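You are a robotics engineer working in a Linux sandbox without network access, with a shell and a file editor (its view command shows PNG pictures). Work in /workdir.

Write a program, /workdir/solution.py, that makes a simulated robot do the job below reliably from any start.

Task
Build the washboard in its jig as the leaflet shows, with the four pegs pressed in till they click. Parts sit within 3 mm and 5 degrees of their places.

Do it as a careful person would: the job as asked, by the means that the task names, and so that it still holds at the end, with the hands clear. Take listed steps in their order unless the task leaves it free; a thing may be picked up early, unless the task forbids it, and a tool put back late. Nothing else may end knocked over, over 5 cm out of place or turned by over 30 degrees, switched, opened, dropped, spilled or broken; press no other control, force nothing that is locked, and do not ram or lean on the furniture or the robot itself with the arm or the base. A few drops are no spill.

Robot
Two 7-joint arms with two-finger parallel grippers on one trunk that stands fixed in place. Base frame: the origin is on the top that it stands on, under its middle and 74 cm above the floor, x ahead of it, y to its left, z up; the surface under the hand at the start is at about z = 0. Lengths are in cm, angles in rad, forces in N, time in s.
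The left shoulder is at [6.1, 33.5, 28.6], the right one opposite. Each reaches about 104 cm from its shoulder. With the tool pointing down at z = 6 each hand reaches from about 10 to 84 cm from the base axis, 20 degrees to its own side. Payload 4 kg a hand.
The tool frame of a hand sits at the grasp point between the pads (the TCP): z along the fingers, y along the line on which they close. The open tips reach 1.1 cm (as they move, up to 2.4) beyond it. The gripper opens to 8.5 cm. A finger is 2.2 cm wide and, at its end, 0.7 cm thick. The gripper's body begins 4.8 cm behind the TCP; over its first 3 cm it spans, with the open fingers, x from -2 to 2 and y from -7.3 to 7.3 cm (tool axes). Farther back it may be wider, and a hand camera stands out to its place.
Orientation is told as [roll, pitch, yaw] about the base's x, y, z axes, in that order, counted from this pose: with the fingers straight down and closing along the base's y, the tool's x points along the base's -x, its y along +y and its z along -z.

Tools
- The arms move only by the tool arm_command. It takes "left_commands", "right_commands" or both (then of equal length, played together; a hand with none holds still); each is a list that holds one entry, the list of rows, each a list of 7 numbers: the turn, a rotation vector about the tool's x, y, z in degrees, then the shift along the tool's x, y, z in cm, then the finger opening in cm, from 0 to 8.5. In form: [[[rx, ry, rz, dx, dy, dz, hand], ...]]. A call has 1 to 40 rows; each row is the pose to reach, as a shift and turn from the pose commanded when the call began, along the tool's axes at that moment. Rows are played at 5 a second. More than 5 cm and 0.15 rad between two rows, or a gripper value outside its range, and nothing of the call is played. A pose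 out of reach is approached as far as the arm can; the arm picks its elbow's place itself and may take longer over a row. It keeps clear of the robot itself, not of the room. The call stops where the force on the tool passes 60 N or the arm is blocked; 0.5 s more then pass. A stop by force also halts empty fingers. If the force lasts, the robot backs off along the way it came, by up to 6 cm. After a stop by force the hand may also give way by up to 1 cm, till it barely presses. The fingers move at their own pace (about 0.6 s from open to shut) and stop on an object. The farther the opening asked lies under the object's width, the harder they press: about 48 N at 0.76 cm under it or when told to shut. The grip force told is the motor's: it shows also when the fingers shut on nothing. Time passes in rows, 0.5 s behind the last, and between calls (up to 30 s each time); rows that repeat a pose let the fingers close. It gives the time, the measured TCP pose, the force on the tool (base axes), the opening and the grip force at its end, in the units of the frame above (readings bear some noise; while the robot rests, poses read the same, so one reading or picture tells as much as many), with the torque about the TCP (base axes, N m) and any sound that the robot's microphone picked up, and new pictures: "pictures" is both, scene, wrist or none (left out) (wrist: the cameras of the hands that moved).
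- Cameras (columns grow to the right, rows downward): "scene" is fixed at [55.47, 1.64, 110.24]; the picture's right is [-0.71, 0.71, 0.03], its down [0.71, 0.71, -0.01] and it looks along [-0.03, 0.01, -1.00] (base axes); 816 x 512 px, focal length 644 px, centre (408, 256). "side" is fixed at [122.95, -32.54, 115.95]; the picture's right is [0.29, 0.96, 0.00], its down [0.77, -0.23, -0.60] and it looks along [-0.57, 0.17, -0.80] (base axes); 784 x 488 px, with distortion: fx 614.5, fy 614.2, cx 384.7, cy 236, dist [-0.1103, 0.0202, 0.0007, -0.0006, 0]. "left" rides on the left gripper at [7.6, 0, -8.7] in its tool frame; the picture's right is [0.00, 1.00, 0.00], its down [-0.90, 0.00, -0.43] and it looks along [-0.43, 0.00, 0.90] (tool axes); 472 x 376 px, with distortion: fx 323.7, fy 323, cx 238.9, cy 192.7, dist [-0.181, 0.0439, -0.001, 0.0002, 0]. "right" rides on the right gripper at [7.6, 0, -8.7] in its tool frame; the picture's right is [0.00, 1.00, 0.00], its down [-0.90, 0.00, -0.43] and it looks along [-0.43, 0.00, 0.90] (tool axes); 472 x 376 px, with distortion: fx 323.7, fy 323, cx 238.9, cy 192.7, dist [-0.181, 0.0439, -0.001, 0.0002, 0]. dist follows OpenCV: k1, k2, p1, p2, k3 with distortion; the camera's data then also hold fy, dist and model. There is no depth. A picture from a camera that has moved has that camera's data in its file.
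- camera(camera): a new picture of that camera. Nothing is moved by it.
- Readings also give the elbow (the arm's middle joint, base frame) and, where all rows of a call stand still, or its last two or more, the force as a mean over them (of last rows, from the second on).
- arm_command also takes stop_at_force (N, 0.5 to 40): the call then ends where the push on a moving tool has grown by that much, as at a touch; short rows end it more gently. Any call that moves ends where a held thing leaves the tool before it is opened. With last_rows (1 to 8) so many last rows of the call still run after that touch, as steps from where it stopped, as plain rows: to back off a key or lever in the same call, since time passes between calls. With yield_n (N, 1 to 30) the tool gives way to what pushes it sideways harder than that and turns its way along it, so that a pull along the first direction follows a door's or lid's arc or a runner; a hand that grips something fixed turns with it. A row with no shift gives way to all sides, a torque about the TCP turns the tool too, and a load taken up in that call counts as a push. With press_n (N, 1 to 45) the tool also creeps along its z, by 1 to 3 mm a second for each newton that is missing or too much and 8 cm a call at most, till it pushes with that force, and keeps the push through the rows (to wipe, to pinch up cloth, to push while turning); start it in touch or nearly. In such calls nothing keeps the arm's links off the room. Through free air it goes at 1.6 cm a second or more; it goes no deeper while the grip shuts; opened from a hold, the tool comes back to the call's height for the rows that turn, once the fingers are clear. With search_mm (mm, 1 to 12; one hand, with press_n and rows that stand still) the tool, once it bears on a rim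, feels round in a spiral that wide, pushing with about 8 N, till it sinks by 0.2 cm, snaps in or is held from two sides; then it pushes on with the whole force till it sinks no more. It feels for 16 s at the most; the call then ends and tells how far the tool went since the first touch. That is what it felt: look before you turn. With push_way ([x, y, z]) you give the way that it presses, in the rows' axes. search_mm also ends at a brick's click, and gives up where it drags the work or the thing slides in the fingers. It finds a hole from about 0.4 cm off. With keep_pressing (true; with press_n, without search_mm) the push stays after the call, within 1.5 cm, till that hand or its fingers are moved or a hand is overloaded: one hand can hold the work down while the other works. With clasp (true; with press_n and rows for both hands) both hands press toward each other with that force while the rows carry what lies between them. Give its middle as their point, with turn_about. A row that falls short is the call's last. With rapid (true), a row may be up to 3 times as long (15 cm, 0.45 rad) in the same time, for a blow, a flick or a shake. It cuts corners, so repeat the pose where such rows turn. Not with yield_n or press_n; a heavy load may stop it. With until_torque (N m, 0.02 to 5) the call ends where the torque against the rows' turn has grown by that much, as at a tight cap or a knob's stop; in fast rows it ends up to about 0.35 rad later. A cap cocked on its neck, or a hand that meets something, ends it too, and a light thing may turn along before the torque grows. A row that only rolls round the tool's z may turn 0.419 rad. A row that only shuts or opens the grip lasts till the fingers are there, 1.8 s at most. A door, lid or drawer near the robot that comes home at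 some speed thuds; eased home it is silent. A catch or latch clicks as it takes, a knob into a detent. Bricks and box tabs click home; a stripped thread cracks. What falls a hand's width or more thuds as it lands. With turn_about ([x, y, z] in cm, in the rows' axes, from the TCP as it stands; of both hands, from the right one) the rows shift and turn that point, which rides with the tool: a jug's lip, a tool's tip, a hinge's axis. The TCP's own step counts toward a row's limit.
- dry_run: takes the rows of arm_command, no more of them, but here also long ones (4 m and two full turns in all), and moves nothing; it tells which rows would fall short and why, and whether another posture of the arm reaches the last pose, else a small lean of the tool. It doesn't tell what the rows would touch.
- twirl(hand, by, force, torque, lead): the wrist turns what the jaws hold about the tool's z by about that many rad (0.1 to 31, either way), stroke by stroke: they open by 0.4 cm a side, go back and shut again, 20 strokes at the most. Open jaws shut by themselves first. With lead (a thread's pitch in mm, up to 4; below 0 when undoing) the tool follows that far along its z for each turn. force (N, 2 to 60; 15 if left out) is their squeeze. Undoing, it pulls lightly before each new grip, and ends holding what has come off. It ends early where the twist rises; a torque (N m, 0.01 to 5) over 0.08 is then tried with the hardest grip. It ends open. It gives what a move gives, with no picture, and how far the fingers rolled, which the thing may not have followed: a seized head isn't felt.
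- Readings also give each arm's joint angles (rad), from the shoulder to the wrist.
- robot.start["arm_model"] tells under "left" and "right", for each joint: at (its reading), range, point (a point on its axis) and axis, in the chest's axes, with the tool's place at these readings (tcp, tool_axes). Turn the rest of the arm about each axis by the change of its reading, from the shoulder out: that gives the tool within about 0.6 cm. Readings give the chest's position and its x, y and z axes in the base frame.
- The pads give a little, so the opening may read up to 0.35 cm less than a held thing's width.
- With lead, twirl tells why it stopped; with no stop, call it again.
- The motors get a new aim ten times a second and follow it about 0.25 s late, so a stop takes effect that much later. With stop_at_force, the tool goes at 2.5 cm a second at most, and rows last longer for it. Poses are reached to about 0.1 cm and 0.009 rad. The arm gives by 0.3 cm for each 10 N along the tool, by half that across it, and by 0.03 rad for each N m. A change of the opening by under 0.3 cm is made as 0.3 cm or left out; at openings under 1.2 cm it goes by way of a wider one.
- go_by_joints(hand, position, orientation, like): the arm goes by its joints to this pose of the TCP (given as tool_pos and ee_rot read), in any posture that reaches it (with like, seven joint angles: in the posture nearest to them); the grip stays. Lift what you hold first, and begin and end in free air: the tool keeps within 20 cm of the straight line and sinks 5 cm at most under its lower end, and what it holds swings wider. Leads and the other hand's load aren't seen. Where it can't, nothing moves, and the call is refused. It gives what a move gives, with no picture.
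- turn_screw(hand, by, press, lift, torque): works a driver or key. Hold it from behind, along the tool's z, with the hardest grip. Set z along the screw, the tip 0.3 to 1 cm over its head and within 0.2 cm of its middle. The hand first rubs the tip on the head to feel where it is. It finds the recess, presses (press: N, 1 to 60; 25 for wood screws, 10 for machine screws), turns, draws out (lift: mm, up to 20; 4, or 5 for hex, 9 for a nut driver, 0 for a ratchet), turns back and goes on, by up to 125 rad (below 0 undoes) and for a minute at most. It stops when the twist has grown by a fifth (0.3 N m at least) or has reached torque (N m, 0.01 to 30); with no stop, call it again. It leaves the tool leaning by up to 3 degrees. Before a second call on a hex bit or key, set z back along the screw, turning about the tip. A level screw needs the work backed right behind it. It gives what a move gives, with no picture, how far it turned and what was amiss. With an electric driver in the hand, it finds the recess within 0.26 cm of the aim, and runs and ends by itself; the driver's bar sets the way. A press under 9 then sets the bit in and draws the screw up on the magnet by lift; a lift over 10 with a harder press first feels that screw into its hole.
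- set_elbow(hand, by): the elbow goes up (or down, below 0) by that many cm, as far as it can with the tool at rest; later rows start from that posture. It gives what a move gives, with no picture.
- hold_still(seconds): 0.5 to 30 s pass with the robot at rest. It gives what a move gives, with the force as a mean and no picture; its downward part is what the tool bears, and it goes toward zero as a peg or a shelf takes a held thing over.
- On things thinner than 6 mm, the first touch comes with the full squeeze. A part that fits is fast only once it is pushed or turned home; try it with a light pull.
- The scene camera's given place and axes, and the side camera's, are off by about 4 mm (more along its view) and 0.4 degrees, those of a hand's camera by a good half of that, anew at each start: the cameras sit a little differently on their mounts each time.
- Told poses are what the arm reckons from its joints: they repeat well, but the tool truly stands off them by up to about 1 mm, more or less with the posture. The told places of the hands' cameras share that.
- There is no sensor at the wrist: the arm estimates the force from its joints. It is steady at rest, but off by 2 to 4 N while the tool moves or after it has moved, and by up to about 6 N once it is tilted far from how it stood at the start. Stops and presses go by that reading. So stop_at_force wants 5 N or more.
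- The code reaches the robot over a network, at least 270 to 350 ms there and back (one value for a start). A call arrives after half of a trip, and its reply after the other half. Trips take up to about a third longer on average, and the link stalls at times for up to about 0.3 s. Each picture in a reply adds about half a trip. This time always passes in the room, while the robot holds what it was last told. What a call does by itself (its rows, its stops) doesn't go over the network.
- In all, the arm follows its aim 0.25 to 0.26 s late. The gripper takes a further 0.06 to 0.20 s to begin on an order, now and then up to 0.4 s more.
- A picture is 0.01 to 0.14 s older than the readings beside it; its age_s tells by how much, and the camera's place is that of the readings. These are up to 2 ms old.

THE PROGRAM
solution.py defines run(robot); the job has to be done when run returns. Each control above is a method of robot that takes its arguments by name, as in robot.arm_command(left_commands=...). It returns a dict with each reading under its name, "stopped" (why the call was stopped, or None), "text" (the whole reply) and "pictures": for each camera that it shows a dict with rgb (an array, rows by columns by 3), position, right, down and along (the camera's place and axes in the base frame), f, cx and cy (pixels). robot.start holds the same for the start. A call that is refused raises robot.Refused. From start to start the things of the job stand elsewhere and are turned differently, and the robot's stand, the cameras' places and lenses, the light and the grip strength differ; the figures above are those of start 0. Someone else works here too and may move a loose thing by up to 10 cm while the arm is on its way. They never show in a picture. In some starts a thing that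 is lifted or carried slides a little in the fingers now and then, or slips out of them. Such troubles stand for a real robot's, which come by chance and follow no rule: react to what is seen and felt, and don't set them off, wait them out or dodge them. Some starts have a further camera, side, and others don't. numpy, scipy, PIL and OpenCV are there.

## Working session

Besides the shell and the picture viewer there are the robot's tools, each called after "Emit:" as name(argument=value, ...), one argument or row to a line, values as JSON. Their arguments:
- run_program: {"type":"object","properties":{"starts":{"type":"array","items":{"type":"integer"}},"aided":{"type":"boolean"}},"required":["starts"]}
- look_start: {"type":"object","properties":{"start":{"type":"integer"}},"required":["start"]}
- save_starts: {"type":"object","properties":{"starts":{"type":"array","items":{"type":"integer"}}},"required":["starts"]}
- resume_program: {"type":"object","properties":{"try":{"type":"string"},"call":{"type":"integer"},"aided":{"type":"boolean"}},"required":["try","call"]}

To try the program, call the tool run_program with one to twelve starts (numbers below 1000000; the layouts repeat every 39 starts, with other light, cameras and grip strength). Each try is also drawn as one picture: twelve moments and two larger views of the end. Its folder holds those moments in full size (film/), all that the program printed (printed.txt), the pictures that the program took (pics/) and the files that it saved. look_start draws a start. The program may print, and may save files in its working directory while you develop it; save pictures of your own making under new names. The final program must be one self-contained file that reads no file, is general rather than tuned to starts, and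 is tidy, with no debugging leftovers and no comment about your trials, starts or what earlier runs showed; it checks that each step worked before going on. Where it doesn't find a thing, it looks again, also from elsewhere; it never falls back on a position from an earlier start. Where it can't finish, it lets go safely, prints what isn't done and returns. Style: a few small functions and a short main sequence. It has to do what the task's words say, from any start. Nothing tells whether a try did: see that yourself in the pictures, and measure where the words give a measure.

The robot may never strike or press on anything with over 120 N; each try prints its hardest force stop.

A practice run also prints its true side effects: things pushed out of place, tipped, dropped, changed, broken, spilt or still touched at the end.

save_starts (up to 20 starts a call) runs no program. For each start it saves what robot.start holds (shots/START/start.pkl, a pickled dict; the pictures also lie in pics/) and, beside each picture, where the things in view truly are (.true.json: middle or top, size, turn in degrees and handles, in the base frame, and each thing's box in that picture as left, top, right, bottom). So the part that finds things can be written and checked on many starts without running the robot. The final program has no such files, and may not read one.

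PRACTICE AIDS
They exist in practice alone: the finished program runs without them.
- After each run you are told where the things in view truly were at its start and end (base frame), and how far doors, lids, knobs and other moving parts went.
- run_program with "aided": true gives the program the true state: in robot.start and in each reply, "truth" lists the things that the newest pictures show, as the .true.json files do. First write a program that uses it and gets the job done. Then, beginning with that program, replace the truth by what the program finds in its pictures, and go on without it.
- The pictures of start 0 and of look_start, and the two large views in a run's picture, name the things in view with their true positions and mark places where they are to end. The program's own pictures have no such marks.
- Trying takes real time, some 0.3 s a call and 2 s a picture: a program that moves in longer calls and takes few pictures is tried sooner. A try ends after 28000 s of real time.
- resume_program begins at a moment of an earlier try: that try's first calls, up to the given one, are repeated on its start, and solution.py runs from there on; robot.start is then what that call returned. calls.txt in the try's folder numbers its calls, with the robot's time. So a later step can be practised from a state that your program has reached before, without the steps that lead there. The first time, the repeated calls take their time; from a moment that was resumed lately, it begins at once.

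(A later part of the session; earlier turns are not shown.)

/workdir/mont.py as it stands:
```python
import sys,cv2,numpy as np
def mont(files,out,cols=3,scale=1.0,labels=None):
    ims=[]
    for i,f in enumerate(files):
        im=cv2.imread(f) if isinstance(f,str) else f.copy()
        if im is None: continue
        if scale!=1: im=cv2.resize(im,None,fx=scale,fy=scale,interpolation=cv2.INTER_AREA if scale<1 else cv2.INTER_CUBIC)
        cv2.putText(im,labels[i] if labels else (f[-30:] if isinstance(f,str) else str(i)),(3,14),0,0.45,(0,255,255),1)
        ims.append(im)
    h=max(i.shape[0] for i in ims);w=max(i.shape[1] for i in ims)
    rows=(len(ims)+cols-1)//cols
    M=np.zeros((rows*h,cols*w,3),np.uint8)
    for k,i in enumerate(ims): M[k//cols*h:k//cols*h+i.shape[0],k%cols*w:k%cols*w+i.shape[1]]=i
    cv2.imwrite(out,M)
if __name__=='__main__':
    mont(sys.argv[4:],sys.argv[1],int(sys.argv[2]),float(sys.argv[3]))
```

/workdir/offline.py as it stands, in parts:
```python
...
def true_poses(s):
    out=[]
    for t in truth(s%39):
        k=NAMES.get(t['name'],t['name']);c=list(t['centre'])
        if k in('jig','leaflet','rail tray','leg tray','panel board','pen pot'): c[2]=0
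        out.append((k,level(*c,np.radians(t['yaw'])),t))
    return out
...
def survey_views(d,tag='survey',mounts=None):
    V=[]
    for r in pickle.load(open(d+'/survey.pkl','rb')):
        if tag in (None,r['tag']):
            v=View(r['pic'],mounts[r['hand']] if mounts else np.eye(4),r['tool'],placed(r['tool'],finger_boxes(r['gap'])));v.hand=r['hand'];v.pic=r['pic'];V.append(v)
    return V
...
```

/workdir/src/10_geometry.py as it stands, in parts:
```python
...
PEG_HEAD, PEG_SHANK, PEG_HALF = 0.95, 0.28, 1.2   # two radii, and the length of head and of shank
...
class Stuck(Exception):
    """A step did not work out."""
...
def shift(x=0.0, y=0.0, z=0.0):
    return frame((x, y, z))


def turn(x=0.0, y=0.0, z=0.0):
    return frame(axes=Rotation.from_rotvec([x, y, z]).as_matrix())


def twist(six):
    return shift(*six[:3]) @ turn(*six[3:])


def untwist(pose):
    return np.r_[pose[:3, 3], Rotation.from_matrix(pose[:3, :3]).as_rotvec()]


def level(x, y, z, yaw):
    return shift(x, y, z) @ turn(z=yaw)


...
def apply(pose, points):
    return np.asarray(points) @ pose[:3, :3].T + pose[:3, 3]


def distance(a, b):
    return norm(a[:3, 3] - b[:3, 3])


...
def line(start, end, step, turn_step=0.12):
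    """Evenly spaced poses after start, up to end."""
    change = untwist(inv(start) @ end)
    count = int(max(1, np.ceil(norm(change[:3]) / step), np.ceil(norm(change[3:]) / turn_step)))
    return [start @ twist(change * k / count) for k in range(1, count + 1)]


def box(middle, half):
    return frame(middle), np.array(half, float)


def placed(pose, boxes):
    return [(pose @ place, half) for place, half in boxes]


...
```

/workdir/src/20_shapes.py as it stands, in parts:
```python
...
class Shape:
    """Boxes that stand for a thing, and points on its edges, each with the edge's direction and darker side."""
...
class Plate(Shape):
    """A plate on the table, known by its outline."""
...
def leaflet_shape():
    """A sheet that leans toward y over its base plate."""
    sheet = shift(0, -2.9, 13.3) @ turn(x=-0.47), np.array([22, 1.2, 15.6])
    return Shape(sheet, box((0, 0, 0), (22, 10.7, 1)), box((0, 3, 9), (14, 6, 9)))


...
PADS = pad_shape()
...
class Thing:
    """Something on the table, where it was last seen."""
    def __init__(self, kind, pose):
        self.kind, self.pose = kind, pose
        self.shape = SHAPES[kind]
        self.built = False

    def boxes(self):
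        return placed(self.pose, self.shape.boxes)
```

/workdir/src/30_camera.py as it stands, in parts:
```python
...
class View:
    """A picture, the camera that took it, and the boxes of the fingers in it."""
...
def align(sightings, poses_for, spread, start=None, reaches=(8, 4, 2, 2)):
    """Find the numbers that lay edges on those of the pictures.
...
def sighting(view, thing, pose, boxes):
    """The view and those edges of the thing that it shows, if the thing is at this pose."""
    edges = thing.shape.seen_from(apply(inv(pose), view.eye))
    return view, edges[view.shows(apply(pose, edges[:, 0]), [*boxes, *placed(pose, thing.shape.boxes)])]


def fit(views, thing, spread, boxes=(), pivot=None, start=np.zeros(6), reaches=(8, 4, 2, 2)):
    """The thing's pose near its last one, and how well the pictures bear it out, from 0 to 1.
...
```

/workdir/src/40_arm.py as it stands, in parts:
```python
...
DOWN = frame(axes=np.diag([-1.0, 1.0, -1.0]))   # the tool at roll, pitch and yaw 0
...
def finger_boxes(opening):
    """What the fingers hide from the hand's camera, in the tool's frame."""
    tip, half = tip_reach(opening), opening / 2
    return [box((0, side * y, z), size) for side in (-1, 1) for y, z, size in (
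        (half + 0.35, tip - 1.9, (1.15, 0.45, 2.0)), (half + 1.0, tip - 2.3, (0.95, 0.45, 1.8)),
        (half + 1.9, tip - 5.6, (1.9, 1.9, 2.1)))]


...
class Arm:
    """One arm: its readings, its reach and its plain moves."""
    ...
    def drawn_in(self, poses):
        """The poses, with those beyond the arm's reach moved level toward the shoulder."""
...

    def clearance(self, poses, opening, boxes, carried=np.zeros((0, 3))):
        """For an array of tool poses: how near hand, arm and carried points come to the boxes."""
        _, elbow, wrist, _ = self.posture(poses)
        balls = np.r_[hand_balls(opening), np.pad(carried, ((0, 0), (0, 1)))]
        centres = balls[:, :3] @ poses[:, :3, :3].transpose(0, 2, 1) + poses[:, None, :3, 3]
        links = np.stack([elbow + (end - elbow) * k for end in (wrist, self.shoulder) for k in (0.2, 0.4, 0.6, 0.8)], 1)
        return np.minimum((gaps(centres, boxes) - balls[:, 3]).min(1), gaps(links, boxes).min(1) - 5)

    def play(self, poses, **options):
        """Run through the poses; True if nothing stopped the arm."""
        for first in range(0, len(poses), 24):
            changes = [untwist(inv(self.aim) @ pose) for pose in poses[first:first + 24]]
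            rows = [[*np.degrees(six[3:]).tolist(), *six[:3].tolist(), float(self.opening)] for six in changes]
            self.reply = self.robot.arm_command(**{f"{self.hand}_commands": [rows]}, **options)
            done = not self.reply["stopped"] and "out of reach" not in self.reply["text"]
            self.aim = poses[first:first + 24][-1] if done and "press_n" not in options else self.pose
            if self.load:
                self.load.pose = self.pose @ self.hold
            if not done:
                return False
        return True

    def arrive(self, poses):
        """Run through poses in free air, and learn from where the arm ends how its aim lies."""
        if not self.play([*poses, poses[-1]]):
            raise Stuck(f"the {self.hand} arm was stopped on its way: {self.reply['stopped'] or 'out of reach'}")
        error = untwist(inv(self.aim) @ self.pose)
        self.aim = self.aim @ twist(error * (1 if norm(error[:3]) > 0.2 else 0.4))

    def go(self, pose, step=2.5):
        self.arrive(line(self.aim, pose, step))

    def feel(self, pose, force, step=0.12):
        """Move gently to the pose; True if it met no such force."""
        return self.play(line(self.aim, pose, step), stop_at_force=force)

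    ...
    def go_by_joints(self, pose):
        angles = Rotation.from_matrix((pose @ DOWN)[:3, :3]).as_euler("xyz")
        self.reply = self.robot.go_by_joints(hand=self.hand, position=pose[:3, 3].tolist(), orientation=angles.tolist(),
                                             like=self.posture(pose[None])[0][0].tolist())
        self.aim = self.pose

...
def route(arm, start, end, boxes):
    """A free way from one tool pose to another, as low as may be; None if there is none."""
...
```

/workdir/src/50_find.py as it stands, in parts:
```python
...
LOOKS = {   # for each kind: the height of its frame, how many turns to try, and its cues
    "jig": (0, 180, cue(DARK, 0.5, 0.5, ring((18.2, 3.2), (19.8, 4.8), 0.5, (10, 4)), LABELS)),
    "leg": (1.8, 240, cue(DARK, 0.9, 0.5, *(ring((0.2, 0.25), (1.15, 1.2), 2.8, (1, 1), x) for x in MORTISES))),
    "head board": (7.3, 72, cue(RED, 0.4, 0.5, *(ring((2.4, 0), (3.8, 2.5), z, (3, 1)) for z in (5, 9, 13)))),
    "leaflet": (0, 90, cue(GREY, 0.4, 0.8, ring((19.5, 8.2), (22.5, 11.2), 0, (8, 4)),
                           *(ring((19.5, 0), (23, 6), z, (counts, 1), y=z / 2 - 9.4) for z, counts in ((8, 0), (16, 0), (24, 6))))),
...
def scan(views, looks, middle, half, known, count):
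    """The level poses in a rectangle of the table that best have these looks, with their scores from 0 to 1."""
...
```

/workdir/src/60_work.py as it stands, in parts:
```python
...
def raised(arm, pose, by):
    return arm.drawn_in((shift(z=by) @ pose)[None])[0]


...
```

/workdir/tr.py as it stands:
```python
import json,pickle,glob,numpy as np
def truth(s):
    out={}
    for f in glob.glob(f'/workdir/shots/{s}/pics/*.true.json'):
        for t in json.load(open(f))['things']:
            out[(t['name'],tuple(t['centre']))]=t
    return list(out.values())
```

```bash
cd /workdir && cp -r src src_old1 && python3 - <<'E'
import re
p='src/20_shapes.py';s=open(p).read()
s=s.replace('''    return Shape(sheet, box((0, 0, 0), (22, 10.7, 1)), box((0, 3, 9), (14, 6, 9)))
''','''    return Plate(21, 9.65, 0.3, False, sheet, box((0, 3, 9), (14, 6, 9)))
''')
open(p,'w').write(s)
E
cat > t_leaf.py <<'E'
from offline import *
ims=[]
for d in sorted(glob.glob('runs/%s*'%sys.argv[1])):
    s=int(d.split('start')[1]);V=survey_views(d);T=true_poses(s);known=[b for k,p,t in T if k in('jig','leg','head board') for b in Thing(k,p).boxes()]
    tp=[p for k,p,t in T if k=='leaflet']
    for c,sc in scan(V,LOOKS['leaflet'],(45,-5),(40,50),known,3):
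        th=Thing('leaflet',c);th.shape=Plate(21,9.65,0.3,False,(shift(0, -2.9, 13.3) @ turn(x=-0.47), np.array([21, .2, 14.6])))
        pose,sup=max((fit(V,th,(.7,.7,.01,1e-4,1e-4,.05),known,reaches=(12,6,3,2),start=np.array([0,y,0,0,0,0.])) for y in(-1.5,0,1.5)),key=lambda f:f[1])
        print(s,'%.2f %.2f'%(sc,sup),[(untwist(inv(t)@c)[[0,1,5]],untwist(inv(t)@pose)[[0,1,5]]) for t in tp])
E
python3 t_leaf.py 014
```

```text
0 0.62 0.61 [(array([-0.82, -0.13,  0.02]), array([-0.28,  0.11,  0.  ]))]
0 0.47 0.24 [(array([5.55, 0.08, 0.02]), array([5.36, 0.11, 0.  ]))]
0 0.46 0.16 [(array([-5.74, -0.71,  0.02]), array([-4.43,  0.08,  0.  ]))]
11 0.62 0.74 [(array([-0.3 ,  0.75, -0.03]), array([-0.16, -0.15, -0.  ]))]
11 0.60 0.74 [(array([ 1.31,  0.19, -0.03]), array([-0.16, -0.15, -0.  ]))]
11 0.45 0.17 [(array([-6.57, -0.73, -0.03]), array([-6.71, -0.12, -0.  ]))]
17 0.55 0.49 [(array([-0.41,  0.33,  0.05]), array([-0.26,  0.12,  0.01]))]
17 0.40 0.18 [(array([13.42, 10.57, -1.48]), array([12.19, 11.5 , -1.58]))]
17 0.39 0.18 [(array([3.93, 0.07, 0.05]), array([3.82, 0.15, 0.01]))]
23 0.54 0.41 [(array([ 0.79,  0.68, -0.02]), array([-0.5 ,  0.09,  0.  ]))]
23 0.52 0.43 [(array([-1.22,  0.98, -0.02]), array([-0.5 ,  0.09,  0.  ]))]
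23 0.37 0.21 [(array([ 0.71,  5.35, -0.3 ]), array([ 0.96,  5.2 , -0.29]))]
3 0.54 0.59 [(array([ 1.04, -0.42,  0.05]), array([0.28, 0.11, 0.  ]))]
3 0.41 0.20 [(array([  0.26, -13.1 ,  -0.02]), array([  0.34, -11.36,   0.01]))]
3 0.38 0.19 [(array([-10.31,   0.39,  -0.02]), array([-11.33,   2.05,  -0.12]))]
5 0.61 0.56 []
5 0.48 0.03 []
5 0.48 0.27 []
```

```bash
cd /workdir && python3 - <<'E'
p='src/20_shapes.py';s=open(p).read()
s=s.replace("np.array([22, 1.2, 15.6])","np.array([21.5, 0.8, 15.0])").replace("box((0, 3, 9), (14, 6, 9))","box((0, 3, 9), (14, 5.5, 9))")
s=s.replace('''        self.built = False
''','''        self.built = False      # whether it is in its place in the washboard
''')
open(p,'w').write(s)

p='src/30_camera.py';s=open(p).read()
s+='''def refit(views, thing, spread, boxes, pivot=None, starts=()):
    """Like fit, but it stays near the last pose unless one farther off is borne out clearly better."""
    near = fit(views, thing, np.divide(spread, 3), boxes, pivot, reaches=(2.5, 2, 2))
    far = [fit(views, thing, spread, boxes, pivot, np.array(start, float)) for start in (np.zeros(6), *starts)]
    pose, support = max(far, key=lambda result: result[1])
    return (pose, support) if support > near[1] + 0.08 else near


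def calibrate(arm, views, things):
    """Find how the hand's camera sits, from its own finger pads and from things that several views show."""
    def poses(numbers):
        return [thing.pose @ level(x, y, 0, yaw) for thing, (x, y, yaw) in zip(things, numbers[6:].reshape(-1, 3))]

    def in_cameras(numbers):
        mount, moved = twist(numbers[:6]), poses(numbers)
        return [inv(arm.camera @ mount), *(inv(view.told @ mount) @ moved[k] for view, k in pairs)]

    pads = View(arm.robot.start["pictures"][arm.hand]), PADS.edges
    boxes = [one for thing in things for one in thing.boxes()]
    numbers = np.r_[untwist(arm.mount), np.zeros(3 * len(things))]
    pairs = list(product(views, range(len(things))))
    for reaches in ((5, 3), (2, 2)) if things else ((16, 12, 8, 4, 2, 2),):
        seen = {(view, k): sighting(view, things[k], poses(numbers)[k], boxes) for view, k in pairs}
        pairs = [pair for pair in pairs if len(seen[pair][1]) >= 12]
        spread = [0.25] * 3 + [0.005] * 3 + [0.3, 0.3, 0.03] * len(things)
        numbers, _ = align([pads, *(seen[pair] for pair in pairs)], in_cameras, spread, numbers, reaches)
        arm.mount = twist(numbers[:6])
        for view in views:
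            view.pose = view.told @ arm.mount


'''
open(p,'w').write(s)

p='src/50_find.py';s=open(p).read()
s+='''TRIES = {   # for each kind: the least merit of a find, and the changes (y, yaw) of a scanned pose to fit from
    "jig": (0.3, [(0, 0)]), "leg": (0.45, [(0, 0)]), "rail tray": (0.18, [(0, 0)]), "leg tray": (0.1, [(0, 0)]),
    "leaflet": (0.15, [(-1.5, 0), (0, 0), (1.5, 0)]), "rail": (0.22, [(0, k * np.pi / 6) for k in range(6)]),
    "head board": (0.25, list(product((-1.2, 0, 1.2), (-0.15, 0, 0.15)))),
    "ribbed panel": (0.18, list(product((-1.2, 0, 1.2), (-0.15, 0, 0.15)))),
}


def resting(kind):
    """How far a thing that rests on something may be from where it was seen, along and about its axes."""
    lean = 0.03 if kind in BOARDS else 0.0003
    return np.array([0.5, 0.5, 0.01, lean, 0.0003, 0.2 if kind == "rail" else 0.06])


def find(views, kind, middle, half, known):
    """The things of a kind in a rectangle of the table, the surest first."""
    least, changes = TRIES[kind]
    finds = []
    for pose, score in scan(views, LOOKS[kind], middle, half, known, 10):
        fits = [fit(views, Thing(kind, pose @ level(0, y, 0, yaw)), resting(kind), known) for y, yaw in changes]
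        pose, support = max(fits, key=lambda result: result[1])
        finds.append((score * support, Thing(kind, pose)))
    things = []
    for merit, thing in sorted(finds, key=lambda pair: -pair[0]):
        if merit > least and all(distance(thing.pose, other.pose) > 2.2 for other in things):
            things.append(thing)
    return things


'''
open(p,'w').write(s)
p='src/10_geometry.py';s=open(p).read()
s=s.replace('''UP = np''','''BOARDS = ("head board", "ribbed panel")
WIDTHS = {"leg": 3.2, "rail": 2.4, "head board": 0.6, "ribbed panel": 0.6, "peg": 2 * PEG_HEAD}   # between the fingers
UP = np''')
open(p,'w').write(s)
E
cat > src/60_bench.py <<'E'
# ---------------------------------------------------------------- the bench

TABLE = box((50, 0, -10), (200, 200, 10))
WHOLE_TABLE = (45, -5), (40, 50)                   # its middle and half its size
STOCK = {"jig": (1, None), "leg": (2, None), "head board": (1, None), "leaflet": (1, None), "rail tray": (1, None),
         "rail": (4, "rail tray"), "ribbed panel": (1, "head board"), "leg tray": (1, "leg")}   # how many, near what
LOOKOUTS = ((42, 36, 40, -1.57, 0), (66, 28, 36, np.pi, 0.45), (62, 10, 36, np.pi, 0.3), (46, 8, 38, 1.4, 0),
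            (30, 20, 40, np.pi, 0))                # x, y, z, yaw and tilt of the left tool; the right one mirrors them
IN_HAND = np.array([0.4, 0.06, 0.4, 0.01, 0.05, 0.01])   # how far a load may have moved, along and about the tool's axes
BORNE_OUT = 0.4                                    # the least support of a measurement


class Bench:
    """The arms and all that is known of the things on the table."""

    def __init__(self, robot):
        self.robot = robot
        self.arms = [Arm(robot, "left"), Arm(robot, "right")]
        self.things = []

    def all(self, kind, built=None):
        return [thing for thing in self.things if thing.kind == kind and built in (None, thing.built)]

    def boxes(self, *but):
        return [one for thing in self.things if thing not in but for one in thing.boxes()]

    def solids(self, arm, *but):
        """What the arm has to keep clear of, once the other one is at rest."""
        other, = (self.lookout(one, 0) for one in self.arms if one is not arm)
        return [TABLE, box(other[:3, 3] + 20 * UP, (8, 9, 22)), *self.boxes(*but)]

    @staticmethod
    def lookout(arm, number, aside=0.0):
        """A pose high over the table; the first is where the arm rests."""
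        x, y, z, yaw, tilt = LOOKOUTS[number]
        side = np.sign(arm.shoulder[1])
        return level(x - 4 * aside, side * (y + 6 * aside), z, side * (yaw + 0.4 * aside)) @ DOWN @ turn(y=tilt)

    def wake(self):
        """Raise both arms and bring them to rest in the posture that all later moves start from."""
        for arm in self.arms:
            calibrate(arm, [], [])
            arm.play(line(arm.aim, arm.raised(arm.aim, 38 - arm.aim[2, 3]), 3))
        for arm in self.arms:
            arm.go_by_joints(self.lookout(arm, 0))
            arm.go(self.lookout(arm, 0))

    def rest(self, arm):
        if distance(arm.aim, self.lookout(arm, 0)) > 1:
            arm.travel(self.lookout(arm, 0), self.solids(arm, arm.load))

    def travel(self, arm, pose):
        """Take the arm to the pose clear of everything, with the other arm out of the way."""
        for other in self.arms:
            if other is not arm:
                self.rest(other)
        arm.travel(pose, self.solids(arm, arm.load))

    def views_from(self, arm, poses):
        """Pictures from those of the poses that the arm can get to."""
        views = []
        for pose in poses:
            if route(arm, arm.aim, pose, self.solids(arm, arm.load)):
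                self.travel(arm, pose)
                views.append(arm.look())
        return views

    def survey(self, aside=0.0):
        """For each arm, its pictures of the whole table."""
        return [self.views_from(arm, [self.lookout(arm, k, aside) for k in range(len(LOOKOUTS))]) for arm in self.arms]

    def search(self, views, kind):
        """Add the things of a kind that are still missing, as far as the pictures show them."""
        count, neighbour = STOCK[kind]
        regions = [(thing.pose[:2, 3], (18, 18)) for thing in self.all(neighbour)[:1]]
        for region in (*regions, WHOLE_TABLE):
            missing = count - len(self.all(kind))
            if missing:
                known = self.boxes(*self.all("rail tray"), *self.all("leg tray"))
                self.things += find(views, kind, *region, known)[:missing]

    def missing(self):
        return [kind for kind, (count, _) in STOCK.items() if len(self.all(kind)) < count]

    def take_stock(self):
        """Look the table over, from other places if need be, till all but the pegs is found."""
        for aside in (0, 1, -0.5):
            surveys = self.survey(aside)
            for kind in self.missing():
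                self.search(sum(surveys, []), kind)
            if not self.missing():
                break
        for arm, views in zip(self.arms, surveys):
            calibrate(arm, views, [*self.all("jig"), *self.all("leg"), *self.all("rail")])
        for tray in self.all("rail tray"):
            if sum(apply(inv(tray.pose), rail.pose[:3, 3])[0] for rail in self.all("rail", False)) > 0:
                tray.pose = tray.pose @ turn(z=np.pi)

    def measure(self, views, thing, spread=None, starts=()):
        """Correct the pose of a thing; True if the pictures bear it out."""
        spread = resting(thing.kind) if spread is None else spread
        pose, support = refit(views, thing, spread, self.boxes(thing), starts=starts)
        if support > BORNE_OUT:
            thing.pose = pose
        return support > BORNE_OUT

    def measure_load(self, arm, view):
        """Correct how the load sits in the hand; True if the picture bears it out."""
        arm.load.pose = view.tool @ arm.hold
        slides = [(0, 0, z, 0, 0, 0) for z in (0.5, 1.0)]
        pose, support = refit([view], arm.load, IN_HAND, self.boxes(arm.load), view.tool, slides)
        if support > BORNE_OUT:
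            arm.load.pose, arm.hold = pose, inv(view.tool) @ pose
        return support > BORNE_OUT


E
rm src/60_work.py
python3 - <<'E'
p='/workdir/src/40_arm.py';s=open(p).read()
s=s.replace('''    def clearance(self''','''    def raised(self, pose, by):
        return self.drawn_in((shift(z=by) @ pose)[None])[0]

    def clearance(self''')
s=s.replace('''    def feel(self''','''    def travel(self, pose, boxes):
        poses = route(self, self.aim, pose, boxes)
        if poses is None:
            raise Stuck(f"the {self.hand} arm has no free way")
        self.arrive(poses)

    def feel(self''')
s=s.replace('''            if self.load:
                self.load.pose = self.pose @ self.hold
            if not done:''','''            if self.load:
                self.load.pose = self.pose @ self.hold
                if self.gap < WIDTHS[self.load.kind] / 2:
                    lost, self.load = self.load, None
                    raise Stuck(f"the {lost.kind} slipped out of the hand")
            if not done:''')
open(p,'w').write(s)
E
cat > dev/collect.py <<'E'
def run(robot):
    import pickle as _pk
    bench=Bench(robot);out=[]
    _l=Arm.look
    def look(arm):
        pic=robot.camera(camera=arm.hand)['pictures'][arm.hand];tool=View(pic).told@inv(arm.camera)
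        out.append(dict(pic=pic,hand=arm.hand,tool=tool,gap=arm.gap,tag='survey',pose=arm.pose))
        return View(pic,arm.mount,tool,placed(tool,finger_boxes(arm.gap)))
    Arm.look=look
    bench.wake();S=bench.survey()
    _pk.dump(out,open('survey.pkl','wb'));_pk.dump({k:v for k,v in robot.start.items()},open('start.pkl','wb'));print([len(s) for s in S],bench.arms[1].reply['time'])
E
./build.sh dev/collect.py
```

```text
871 solution.py
```

Emit:
run_program(
  starts=[1,2,4,7,8,9,10,13,14,15,16,18],
)

```text
start 1: the program ran to its end; ended at 68 s after 27 calls; force stops 0; side effects: none; picture: runs/015_start1/film.png
truly, at the start (base frame, cm): washboard jig middle [46.0, -3.0, 1.0], turned 90.0 degrees; washboard leg middle [63.1, -2.3, 1.8], turned 85.0 degrees; washboard leg middle [56.6, -1.7, 1.8], turned 85.0 degrees; washboard rail middle [59.1, -36.2, 9.4], turned 90.0 degrees; washboard rail middle [52.7, -36.2, 9.4], turned 90.0 degrees; washboard rail middle [46.3, -36.2, 9.4], turned 90.0 degrees; washboard rail middle [39.9, -36.2, 9.4], turned 90.0 degrees; head board middle [52.2, 29.0, 7.3], turned 90.0 degrees; ribbed panel middle [44.0, 29.0, 7.3], turned 90.0 degrees; peg middle [59.1, -29.4, 2.2], turned 90.0 degrees; peg middle [52.7, -29.4, 2.2], turned 90.0 degrees; peg middle [36.4, -24.3, 1.0], turned 45.0 degrees; peg middle [39.9, -29.4, 2.2], turned 90.0 degrees; rail board middle [49.5, -33.0, 1.5], turned 90.0 degrees; washboard leaflet middle [20.2, 1.7, 13.3], turned 97.0 degrees; leg board middle [59.8, -2.0, 0.4], turned 85.0 degrees
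truly, at the end (base frame, cm): washboard jig middle [46.0, -3.0, 1.0], turned 90.0 degrees; washboard leg middle [63.1, -2.3, 1.8], turned 85.0 degrees; washboard leg middle [56.6, -1.7, 1.8], turned 85.0 degrees; washboard rail middle [59.1, -36.2, 9.4], turned 90.0 degrees; washboard rail middle [52.7, -36.2, 9.4], turned 90.0 degrees; washboard rail middle [46.3, -36.2, 9.4], turned 90.0 degrees; washboard rail middle [39.9, -36.2, 9.4], turned 90.0 degrees; head board middle [52.2, 29.0, 7.3], turned 90.0 degrees; ribbed panel middle [44.0, 29.0, 7.3], turned 90.0 degrees; peg middle [59.1, -29.4, 2.2], turned 90.0 degrees; peg middle [52.7, -29.4, 2.2], turned 90.0 degrees; peg middle [36.4, -24.3, 1.0], turned 45.0 degrees; peg middle [39.9, -29.4, 2.2], turned 90.0 degrees; washboard leaflet middle [20.2, 1.7, 13.3], turned 97.0 degrees; panel board middle [48.0, 29.0, 1.6], turned 90.0 degrees
[5, 5] 67.8

start 2: the program ran to its end; ended at 67 s after 27 calls; force stops 0; side effects: none; picture: runs/015_start2/film.png
truly, at the start (base frame, cm): washboard jig middle [46.0, -3.0, 1.0], turned 90.0 degrees; washboard leg middle [66.2, -5.3, 1.8], turned -92.0 degrees; washboard leg middle [58.5, -1.3, 1.8], turned 93.0 degrees; washboard rail middle [59.1, -36.2, 9.4], turned 90.0 degrees; washboard rail middle [52.7, -36.2, 9.4], turned 90.0 degrees; washboard rail middle [46.3, -36.2, 9.4], turned 90.0 degrees; washboard rail middle [39.9, -36.2, 9.4], turned 90.0 degrees; head board middle [52.6, 29.4, 7.3], turned 87.0 degrees; ribbed panel middle [44.4, 29.9, 7.3], turned 87.0 degrees; peg middle [60.0, -31.6, 1.7], turned -130.0 degrees; peg middle [52.7, -29.4, 2.2], turned 90.0 degrees; peg middle [37.3, -23.5, 1.0], turned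 -27.0 degrees; peg middle [39.9, -29.4, 2.2], turned 90.0 degrees; rail board middle [49.5, -33.0, 1.5], turned 90.0 degrees; washboard leaflet middle [20.6, 1.0, 13.3], turned 97.0 degrees; leg board middle [61.7, -1.1, 0.4], turned 93.0 degrees
truly, at the end (base frame, cm): washboard jig middle [46.0, -3.0, 1.0], turned 90.0 degrees; washboard leg middle [66.2, -5.3, 1.8], turned -92.0 degrees; washboard leg middle [58.5, -1.3, 1.8], turned 93.0 degrees; washboard rail middle [59.1, -36.2, 9.4], turned 90.0 degrees; washboard rail middle [52.7, -36.2, 9.4], turned 90.0 degrees; washboard rail middle [46.3, -36.2, 9.4], turned 90.0 degrees; washboard rail middle [39.9, -36.2, 9.4], turned 90.0 degrees; head board middle [52.6, 29.4, 7.3], turned 87.0 degrees; ribbed panel middle [44.4, 29.9, 7.3], turned 87.0 degrees; peg middle [60.0, -31.6, 1.7], turned -130.0 degrees; peg middle [52.7, -29.4, 2.2], turned 90.0 degrees; peg middle [37.3, -23.5, 1.0], turned -27.0 degrees; peg middle [39.9, -29.4, 2.2], turned 90.0 degrees; washboard leaflet middle [20.6, 1.0, 13.3], turned 97.0 degrees; panel board middle [48.4, 29.7, 1.6], turned 87.0 degrees
[5, 5] 66.3

start 4: the program ran to its end; ended at 69 s after 27 calls; force stops 0; side effects: none; picture: runs/015_start4/film.png
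truly, at the start (base frame, cm): washboard jig middle [46.0, -3.0, 1.0], turned 90.0 degrees; washboard leg middle [66.3, -3.0, 1.8], turned 89.0 degrees; washboard leg middle [59.7, -2.9, 1.8], turned 89.0 degrees; washboard rail middle [59.1, -36.2, 9.4], turned 90.0 degrees; washboard rail middle [52.7, -36.2, 9.4], turned 90.0 degrees; washboard rail middle [46.3, -36.2, 9.4], turned 90.0 degrees; washboard rail middle [39.9, -36.2, 9.4], turned 90.0 degrees; head board middle [52.2, 29.0, 7.3], turned 90.0 degrees; ribbed panel middle [44.0, 29.0, 7.3], turned 90.0 degrees; peg middle [59.1, -29.4, 2.2], turned 90.0 degrees; peg middle [53.4, -40.1, 1.0], turned -117.0 degrees; peg middle [35.7, -33.8, 1.0], turned -179.0 degrees; peg middle [39.9, -29.4, 2.2], turned 90.0 degrees; leg board middle [63.0, -3.0, 0.4], turned 89.0 degrees; rail board middle [49.5, -33.0, 1.5], turned 90.0 degrees; washboard leaflet middle [21.4, 3.5, 13.3], turned 92.0 degrees
truly, at the end (base frame, cm): washboard jig middle [46.0, -3.0, 1.0], turned 90.0 degrees; washboard leg middle [66.3, -3.0, 1.8], turned 89.0 degrees; washboard leg middle [59.7, -2.9, 1.8], turned 89.0 degrees; washboard rail middle [59.1, -36.2, 9.4], turned 90.0 degrees; washboard rail middle [52.7, -36.2, 9.4], turned 90.0 degrees; washboard rail middle [46.3, -36.2, 9.4], turned 90.0 degrees; washboard rail middle [39.9, -36.2, 9.4], turned 90.0 degrees; head board middle [52.2, 29.0, 7.3], turned 90.0 degrees; ribbed panel middle [44.0, 29.0, 7.3], turned 90.0 degrees; peg middle [59.1, -29.4, 2.2], turned 90.0 degrees; peg middle [53.4, -40.1, 1.0], turned -117.0 degrees; peg middle [35.7, -33.8, 1.0], turned -179.0 degrees; peg middle [39.9, -29.4, 2.2], turned 90.0 degrees; washboard leaflet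 middle [21.4, 3.5, 13.3], turned 92.0 degrees; panel board middle [48.0, 29.0, 1.6], turned 90.0 degrees
[5, 5] 68.7

start 7: the program ran to its end; ended at 68 s after 27 calls; force stops 0; side effects: none; picture: runs/015_start7/film.png
truly, at the start (base frame, cm): washboard jig middle [46.0, -3.0, 1.0], turned 90.0 degrees; washboard leg middle [67.0, 0.1, 1.7], turned 86.0 degrees; washboard leg middle [57.1, -2.7, 1.8], turned 94.0 degrees; washboard rail middle [59.1, -37.7, 9.4], turned 88.0 degrees; washboard rail middle [52.7, -37.6, 9.4], turned 88.0 degrees; washboard rail middle [46.3, -37.4, 9.4], turned 88.0 degrees; washboard rail middle [39.9, -37.2, 9.4], turned 88.0 degrees; head board middle [52.2, 29.0, 7.3], turned 90.0 degrees; ribbed panel middle [44.0, 29.0, 7.3], turned 90.0 degrees; peg middle [57.1, -30.6, 1.8], turned -117.0 degrees; peg middle [62.9, -39.2, 1.0], turned -162.0 degrees; peg middle [36.5, -23.7, 1.0], turned -90.0 degrees; peg middle [40.1, -30.4, 2.2], turned 88.0 degrees; washboard leaflet middle [19.3, -4.3, 13.3], turned 94.0 degrees; rail board middle [49.6, -34.3, 1.5], turned 88.0 degrees; leg board middle [60.4, -2.4, 0.4], turned 94.0 degrees
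truly, at the end (base frame, cm): washboard jig middle [46.0, -3.0, 1.0], turned 90.0 degrees; washboard leg middle [67.0, 0.1, 1.7], turned 86.0 degrees; washboard leg middle [57.1, -2.7, 1.8], turned 94.0 degrees; washboard rail middle [59.1, -37.7, 9.4], turned 88.0 degrees; washboard rail middle [52.7, -37.6, 9.4], turned 88.0 degrees; washboard rail middle [46.3, -37.4, 9.4], turned 88.0 degrees; washboard rail middle [39.9, -37.2, 9.4], turned 88.0 degrees; head board middle [52.2, 29.0, 7.3], turned 90.0 degrees; ribbed panel middle [44.0, 29.0, 7.3], turned 90.0 degrees; peg middle [57.1, -30.6, 1.8], turned -117.0 degrees; peg middle [62.9, -39.2, 1.0], turned -162.0 degrees; peg middle [36.5, -23.7, 1.0], turned -90.0 degrees; peg middle [40.1, -30.4, 2.2], turned 88.0 degrees; washboard leaflet middle [19.3, -4.3, 13.3], turned 94.0 degrees; panel board middle [48.0, 29.0, 1.6], turned 90.0 degrees
[5, 5] 67.3

start 8: the program ran to its end; ended at 67 s after 27 calls; force stops 0; side effects: none; picture: runs/015_start8/film.png
truly, at the start (base frame, cm): washboard jig middle [41.7, -5.0, 1.0], turned 135.0 degrees; washboard leg middle [54.2, 7.7, 1.8], turned 128.0 degrees; washboard leg middle [49.0, 3.6, 1.8], turned 128.0 degrees; washboard rail middle [74.9, -19.6, 9.4], turned 135.0 degrees; washboard rail middle [70.4, -24.1, 9.4], turned 135.0 degrees; washboard rail middle [65.8, -28.6, 9.4], turned 135.0 degrees; washboard rail middle [61.3, -33.1, 9.4], turned 135.0 degrees; head board middle [23.6, 22.4, 7.3], turned 136.0 degrees; ribbed panel middle [17.8, 16.5, 7.3], turned 136.0 degrees; peg middle [67.2, -16.3, 1.8], turned 45.0 degrees; peg middle [68.3, -9.0, 0.9], turned 121.0 degrees; peg middle [60.8, -21.2,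 1.8], turned 147.0 degrees; peg middle [56.5, -28.3, 2.2], turned 135.0 degrees; leg board middle [51.6, 5.6, 0.4], turned 128.0 degrees; rail board middle [65.8, -24.1, 1.5], turned 135.0 degrees; pen pot middle [44.5, -72.8, 4.9], turned 155.0 degrees
truly, at the end (base frame, cm): washboard jig middle [41.7, -5.0, 1.0], turned 135.0 degrees; washboard leg middle [54.2, 7.7, 1.8], turned 128.0 degrees; washboard leg middle [49.0, 3.6, 1.8], turned 128.0 degrees; washboard rail middle [74.9, -19.6, 9.4], turned 135.0 degrees; washboard rail middle [70.4, -24.1, 9.4], turned 135.0 degrees; washboard rail middle [65.8, -28.6, 9.4], turned 135.0 degrees; washboard rail middle [61.3, -33.1, 9.4], turned 135.0 degrees; head board middle [23.6, 22.4, 7.3], turned 136.0 degrees; ribbed panel middle [17.8, 16.5, 7.3], turned 136.0 degrees; peg middle [67.2, -16.3, 1.8], turned 45.0 degrees; peg middle [68.3, -9.0, 0.9], turned 121.0 degrees; peg middle [60.8, -21.2, 1.8], turned 147.0 degrees; peg middle [56.5, -28.3, 2.2], turned 135.0 degrees; washboard leaflet middle [23.7, -18.5, 13.3], turned 140.0 degrees
[5, 5] 66.5

start 9: the program ran to its end; ended at 75 s after 27 calls; force stops 0; side effects: none; picture: runs/015_start9/film.png
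truly, at the start (base frame, cm): washboard jig middle [41.7, -5.0, 1.0], turned 135.0 degrees; washboard leg middle [53.2, 8.6, 1.8], turned 133.0 degrees; washboard leg middle [48.4, 4.1, 1.8], turned 133.0 degrees; washboard rail middle [74.5, -19.2, 9.4], turned 135.0 degrees; washboard rail middle [69.9, -23.7, 9.4], turned 135.0 degrees; washboard rail middle [65.4, -28.2, 9.4], turned 135.0 degrees; washboard rail middle [60.9, -32.7, 9.4], turned 135.0 degrees; head board middle [23.5, 22.1, 7.3], turned 135.0 degrees; ribbed panel middle [17.7, 16.3, 7.3], turned 135.0 degrees; peg middle [69.6, -14.4, 2.2], turned 135.0 degrees; peg middle [68.1, -10.0, 1.0], turned 17.0 degrees; peg middle [64.7, -36.6, 1.0], turned -154.0 degrees; peg middle [56.1, -27.9, 2.2], turned 135.0 degrees; washboard leaflet middle [29.3, -23.9, 13.3], turned 133.0 degrees; rail board middle [65.4, -23.7, 1.5], turned 135.0 degrees; leg board middle [50.8, 6.4, 0.4], turned 133.0 degrees
truly, at the end (base frame, cm): washboard jig middle [41.7, -5.0, 1.0], turned 135.0 degrees; washboard leg middle [53.2, 8.6, 1.8], turned 133.0 degrees; washboard leg middle [48.4, 4.1, 1.8], turned 133.0 degrees; washboard rail middle [74.5, -19.2, 9.4], turned 135.0 degrees; washboard rail middle [69.9, -23.7, 9.4], turned 135.0 degrees; washboard rail middle [65.4, -28.2, 9.4], turned 135.0 degrees; washboard rail middle [60.9, -32.7, 9.4], turned 135.0 degrees; head board middle [23.5, 22.1, 7.3], turned 135.0 degrees; ribbed panel middle [17.7, 16.3, 7.3], turned 135.0 degrees; peg middle [69.6, -14.4, 2.2], turned 135.0 degrees; peg middle [68.1, -10.0, 1.0], turned 17.0 degrees; peg middle [64.7, -36.6, 1.0], turned -154.0 degrees; peg middle [56.1, -27.9, 2.2], turned 135.0 degrees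; washboard leaflet middle [29.3, -23.9, 13.3], turned 133.0 degrees
[5, 5] 74.7

start 10: the program ran to its end; ended at 67 s after 27 calls; force stops 0; side effects: none; picture: runs/015_start10/film.png
truly, at the start (base frame, cm): washboard jig middle [41.0, 2.0, 1.0], turned 90.0 degrees; washboard leg middle [59.5, 2.4, 1.8], turned 92.0 degrees; washboard leg middle [52.9, 2.2, 1.8], turned 92.0 degrees; washboard rail middle [54.1, -31.2, 9.4], turned 90.0 degrees; washboard rail middle [47.7, -31.2, 9.4], turned 90.0 degrees; washboard rail middle [41.3, -31.2, 9.4], turned 90.0 degrees; washboard rail middle [34.9, -31.2, 9.4], turned 90.0 degrees; head board middle [47.2, 34.0, 7.3], turned 90.0 degrees; ribbed panel middle [39.0, 34.0, 7.3], turned 90.0 degrees; peg middle [54.1, -24.4, 2.2], turned 90.0 degrees; peg middle [58.0, -40.8, 1.0], turned 116.0 degrees; peg middle [45.4, -36.1, 1.0], turned -122.0 degrees; peg middle [34.9, -24.4, 2.2], turned 90.0 degrees; rail board middle [44.5, -28.0, 1.5], turned 90.0 degrees; leg board middle [56.2, 2.3, 0.4], turned 92.0 degrees; washboard leaflet middle [15.9, -0.7, 13.3], turned 90.0 degrees
truly, at the end (base frame, cm): washboard jig middle [41.0, 2.0, 1.0], turned 90.0 degrees; washboard leg middle [59.5, 2.4, 1.8], turned 92.0 degrees; washboard leg middle [52.9, 2.2, 1.8], turned 92.0 degrees; washboard rail middle [54.1, -31.2, 9.4], turned 90.0 degrees; washboard rail middle [47.7, -31.2, 9.4], turned 90.0 degrees; washboard rail middle [41.3, -31.2, 9.4], turned 90.0 degrees; washboard rail middle [34.9, -31.2, 9.4], turned 90.0 degrees; head board middle [47.2, 34.0, 7.3], turned 90.0 degrees; ribbed panel middle [39.0, 34.0, 7.3], turned 90.0 degrees; peg middle [54.1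, -24.4, 2.2], turned 90.0 degrees; peg middle [58.0, -40.8, 1.0], turned 116.0 degrees; peg middle [45.4, -36.1, 1.0], turned -122.0 degrees; peg middle [34.9, -24.4, 2.2], turned 90.0 degrees; panel board middle [43.0, 34.0, 1.6], turned 90.0 degrees; washboard leaflet middle [15.9, -0.7, 13.3], turned 90.0 degrees; rail board middle [44.5, -28.0, 1.5], turned 90.0 degrees
[5, 5] 66.4

start 13: the program ran to its end; ended at 69 s after 27 calls; force stops 0; side effects: none; picture: runs/015_start13/film.png
truly, at the start (base frame, cm): washboard jig middle [46.0, -3.0, 1.0], turned 90.0 degrees; washboard leg middle [67.1, -1.9, 1.8], turned 90.0 degrees; washboard leg middle [59.3, 1.2, 1.8], turned -79.0 degrees; washboard rail middle [59.1, -36.2, 9.4], turned 90.0 degrees; washboard rail middle [52.7, -36.2, 9.4], turned 90.0 degrees; washboard rail middle [46.3, -36.2, 9.4], turned 90.0 degrees; washboard rail middle [39.9, -36.2, 9.4], turned 90.0 degrees; head board middle [52.2, 29.0, 7.3], turned 90.0 degrees; ribbed panel middle [44.0, 29.0, 7.3], turned 90.0 degrees; peg middle [58.8, -27.2, 1.8], turned 18.0 degrees; peg middle [53.5, -24.1, 1.2], turned 106.0 degrees; peg middle [45.9, -25.0, 1.0], turned -27.0 degrees; peg middle [39.9, -29.4, 2.2], turned 90.0 degrees; leg board middle [61.8, -3.5, 0.4], turned 93.0 degrees; rail board middle [49.5, -33.0, 1.5], turned 90.0 degrees; washboard leaflet middle [19.4, -3.4, 13.3], turned 85.0 degrees
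truly, at the end (base frame, cm): washboard jig middle [46.0, -3.0, 1.0], turned 90.0 degrees; washboard leg middle [67.1, -1.9, 1.8], turned 90.0 degrees; washboard leg middle [59.3, 1.2, 1.8], turned -79.0 degrees; washboard rail middle [59.1, -36.2, 9.4], turned 90.0 degrees; washboard rail middle [52.7, -36.2, 9.4], turned 90.0 degrees; washboard rail middle [46.3, -36.2, 9.4], turned 90.0 degrees; washboard rail middle [39.9, -36.2, 9.4], turned 90.0 degrees; head board middle [52.2, 29.0, 7.3], turned 90.0 degrees; ribbed panel middle [44.0, 29.0, 7.3], turned 90.0 degrees; peg middle [58.8, -27.2, 1.8], turned 18.0 degrees; peg middle [53.5, -24.1, 1.2], turned 106.0 degrees; peg middle [45.9, -25.0, 1.0], turned -27.0 degrees; peg middle [39.9, -29.4, 2.2], turned 90.0 degrees; washboard leaflet middle [19.4, -3.4, 13.3], turned 85.0 degrees; panel board middle [48.0, 29.0, 1.6], turned 90.0 degrees
[5, 5] 68.2

start 14: the program ran to its end; ended at 77 s after 27 calls; force stops 0; side effects: none; picture: runs/015_start14/film.png
truly, at the start (base frame, cm): washboard jig middle [41.7, -5.0, 1.0], turned 135.0 degrees; washboard leg middle [53.8, 9.1, 1.8], turned 132.0 degrees; washboard leg middle [48.9, 4.7, 1.8], turned 132.0 degrees; washboard rail middle [74.5, -19.2, 9.4], turned 135.0 degrees; washboard rail middle [69.9, -23.7, 9.4], turned 135.0 degrees; washboard rail middle [65.4, -28.2, 9.4], turned 135.0 degrees; washboard rail middle [60.9, -32.7, 9.4], turned 135.0 degrees; head board middle [23.5, 22.1, 7.3], turned 135.0 degrees; ribbed panel middle [17.7, 16.3, 7.3], turned 135.0 degrees; peg middle [69.6, -14.4, 2.2], turned 135.0 degrees; peg middle [64.4, -14.0, 1.0], turned 50.0 degrees; peg middle [66.4, -34.9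, 1.0], turned -174.0 degrees; peg middle [56.1, -27.9, 2.2], turned 135.0 degrees; washboard leaflet middle [26.0, -22.1, 13.3], turned 129.0 degrees; leg board middle [51.3, 6.9, 0.4], turned 132.0 degrees; rail board middle [65.4, -23.7, 1.5], turned 135.0 degrees
truly, at the end (base frame, cm): washboard jig middle [41.7, -5.0, 1.0], turned 135.0 degrees; washboard leg middle [53.8, 9.1, 1.8], turned 132.0 degrees; washboard leg middle [48.9, 4.7, 1.8], turned 132.0 degrees; washboard rail middle [74.5, -19.2, 9.4], turned 135.0 degrees; washboard rail middle [69.9, -23.7, 9.4], turned 135.0 degrees; washboard rail middle [65.4, -28.2, 9.4], turned 135.0 degrees; washboard rail middle [60.9, -32.7, 9.4], turned 135.0 degrees; head board middle [23.5, 22.1, 7.3], turned 135.0 degrees; ribbed panel middle [17.7, 16.3, 7.3], turned 135.0 degrees; peg middle [69.6, -14.4, 2.2], turned 135.0 degrees; peg middle [64.4, -14.0, 1.0], turned 50.0 degrees; peg middle [66.4, -34.9, 1.0], turned -174.0 degrees; peg middle [56.1, -27.9, 2.2], turned 135.0 degrees; washboard leaflet middle [26.0, -22.1, 13.3], turned 129.0 degrees
[5, 5] 76.4

start 15: the program ran to its end; ended at 67 s after 27 calls; force stops 0; side effects: none; picture: runs/015_start15/film.png
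truly, at the start (base frame, cm): washboard jig middle [46.0, -3.0, 1.0], turned 90.0 degrees; washboard leg middle [64.3, -0.5, 1.8], turned 92.0 degrees; washboard leg middle [57.8, -0.7, 1.8], turned 92.0 degrees; washboard rail middle [59.1, -36.2, 9.4], turned 90.0 degrees; washboard rail middle [52.7, -36.2, 9.4], turned 90.0 degrees; washboard rail middle [46.3, -36.2, 9.4], turned 90.0 degrees; washboard rail middle [39.9, -36.2, 9.4], turned 90.0 degrees; head board middle [51.8, 28.6, 7.3], turned 82.0 degrees; ribbed panel middle [43.7, 29.7, 7.3], turned 82.0 degrees; peg middle [60.8, -31.6, 1.7], turned -82.0 degrees; peg middle [52.5, -39.9, 1.0], turned -133.0 degrees; peg middle [35.4, -35.1, 1.0], turned -49.0 degrees; peg middle [39.9, -29.4, 2.2], turned 90.0 degrees; washboard leaflet middle [19.5, -3.0, 13.3], turned 90.0 degrees; leg board middle [61.1, -0.6, 0.4], turned 92.0 degrees; rail board middle [49.5, -33.0, 1.5], turned 90.0 degrees
truly, at the end (base frame, cm): washboard jig middle [46.0, -3.0, 1.0], turned 90.0 degrees; washboard leg middle [64.3, -0.5, 1.8], turned 92.0 degrees; washboard leg middle [57.8, -0.7, 1.8], turned 92.0 degrees; washboard rail middle [59.1, -36.2, 9.4], turned 90.0 degrees; washboard rail middle [52.7, -36.2, 9.4], turned 90.0 degrees; washboard rail middle [46.3, -36.2, 9.4], turned 90.0 degrees; washboard rail middle [39.9, -36.2, 9.4], turned 90.0 degrees; head board middle [51.8, 28.6, 7.3], turned 82.0 degrees; ribbed panel middle [43.7, 29.7, 7.3], turned 82.0 degrees; peg middle [60.8, -31.6, 1.7], turned -82.0 degrees; peg middle [52.5, -39.9, 1.0], turned -133.0 degrees; peg middle [35.4, -35.1, 1.0], turned -49.0 degrees; peg middle [39.9, -29.4, 2.2], turned 90.0 degrees; washboard leaflet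 middle [19.5, -3.0, 13.3], turned 90.0 degrees; panel board middle [47.6, 29.1, 1.6], turned 82.0 degrees
[5, 5] 65.9

start 16: the program ran to its end; ended at 68 s after 27 calls; force stops 0; side effects: none; picture: runs/015_start16/film.png
truly, at the start (base frame, cm): washboard jig middle [46.0, -3.0, 1.0], turned 90.0 degrees; washboard leg middle [65.7, 0.3, 1.8], turned -80.0 degrees; washboard leg middle [57.0, -3.1, 1.8], turned 90.0 degrees; washboard rail middle [59.1, -36.2, 9.4], turned 90.0 degrees; washboard rail middle [52.7, -36.2, 9.4], turned 90.0 degrees; washboard rail middle [46.3, -36.2, 9.4], turned 90.0 degrees; washboard rail middle [39.9, -36.2, 9.4], turned 90.0 degrees; head board middle [51.9, 28.4, 7.3], turned 83.0 degrees; ribbed panel middle [43.8, 29.5, 7.3], turned 83.0 degrees; peg middle [59.1, -29.4, 2.2], turned 90.0 degrees; peg middle [51.9, -25.1, 0.9], turned 28.0 degrees; peg middle [37.5, -23.4, 1.0], turned -127.0 degrees; peg middle [39.9, -29.4, 2.2], turned 90.0 degrees; washboard leaflet middle [23.5, 6.1, 13.3], turned 100.0 degrees; rail board middle [49.5, -33.0, 1.5], turned 90.0 degrees; leg board middle [60.3, -3.1, 0.4], turned 90.0 degrees
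truly, at the end (base frame, cm): washboard jig middle [46.0, -3.0, 1.0], turned 90.0 degrees; washboard leg middle [65.7, 0.3, 1.8], turned -80.0 degrees; washboard leg middle [57.0, -3.1, 1.8], turned 90.0 degrees; washboard rail middle [59.1, -36.2, 9.4], turned 90.0 degrees; washboard rail middle [52.7, -36.2, 9.4], turned 90.0 degrees; washboard rail middle [46.3, -36.2, 9.4], turned 90.0 degrees; washboard rail middle [39.9, -36.2, 9.4], turned 90.0 degrees; head board middle [51.9, 28.4, 7.3], turned 83.0 degrees; ribbed panel middle [43.8, 29.5, 7.3], turned 83.0 degrees; peg middle [59.1, -29.4, 2.2], turned 90.0 degrees; peg middle [51.9, -25.1, 0.9], turned 28.0 degrees; peg middle [37.5, -23.4, 1.0], turned -127.0 degrees; peg middle [39.9, -29.4, 2.2], turned 90.0 degrees; panel board middle [47.7, 29.0, 1.6], turned 83.0 degrees; washboard leaflet middle [23.5, 6.1, 13.3], turned 100.0 degrees
[5, 5] 67.4

start 18: the program ran to its end; ended at 67 s after 27 calls; force stops 0; side effects: none; picture: runs/015_start18/film.png
truly, at the start (base frame, cm): washboard jig middle [46.0, -3.0, 1.0], turned 90.0 degrees; washboard leg middle [63.7, -3.8, 1.8], turned 97.0 degrees; washboard leg middle [57.2, -4.6, 1.8], turned 97.0 degrees; washboard rail middle [59.1, -36.2, 9.4], turned 90.0 degrees; washboard rail middle [52.7, -36.2, 9.4], turned 90.0 degrees; washboard rail middle [46.3, -36.2, 9.4], turned 90.0 degrees; washboard rail middle [39.9, -36.2, 9.4], turned 90.0 degrees; head board middle [52.3, 28.6, 7.3], turned 89.0 degrees; ribbed panel middle [44.1, 28.8, 7.3], turned 89.0 degrees; peg middle [53.7, -32.6, 1.8], turned -128.0 degrees; peg middle [60.2, -40.2, 1.0], turned -45.0 degrees; peg middle [46.3, -42.2, 1.2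], turned -69.0 degrees; peg middle [39.9, -29.4, 2.2], turned 90.0 degrees; rail board middle [49.5, -33.0, 1.5], turned 90.0 degrees; washboard leaflet middle [21.0, 2.3, 13.3], turned 87.0 degrees; leg board middle [60.5, -4.2, 0.4], turned 97.0 degrees
truly, at the end (base frame, cm): washboard jig middle [46.0, -3.0, 1.0], turned 90.0 degrees; washboard leg middle [63.7, -3.8, 1.8], turned 97.0 degrees; washboard leg middle [57.2, -4.6, 1.8], turned 97.0 degrees; washboard rail middle [59.1, -36.2, 9.4], turned 90.0 degrees; washboard rail middle [52.7, -36.2, 9.4], turned 90.0 degrees; washboard rail middle [46.3, -36.2, 9.4], turned 90.0 degrees; washboard rail middle [39.9, -36.2, 9.4], turned 90.0 degrees; head board middle [52.3, 28.6, 7.3], turned 89.0 degrees; ribbed panel middle [44.1, 28.8, 7.3], turned 89.0 degrees; peg middle [53.7, -32.6, 1.8], turned -128.0 degrees; peg middle [60.2, -40.2, 1.0], turned -45.0 degrees; peg middle [46.3, -42.2, 1.2], turned -69.0 degrees; peg middle [39.9, -29.4, 2.2], turned 90.0 degrees; washboard leaflet middle [21.0, 2.3, 13.3], turned 87.0 degrees; panel board middle [48.1, 28.7, 1.6], turned 89.0 degrees
[5, 5] 66.4
```

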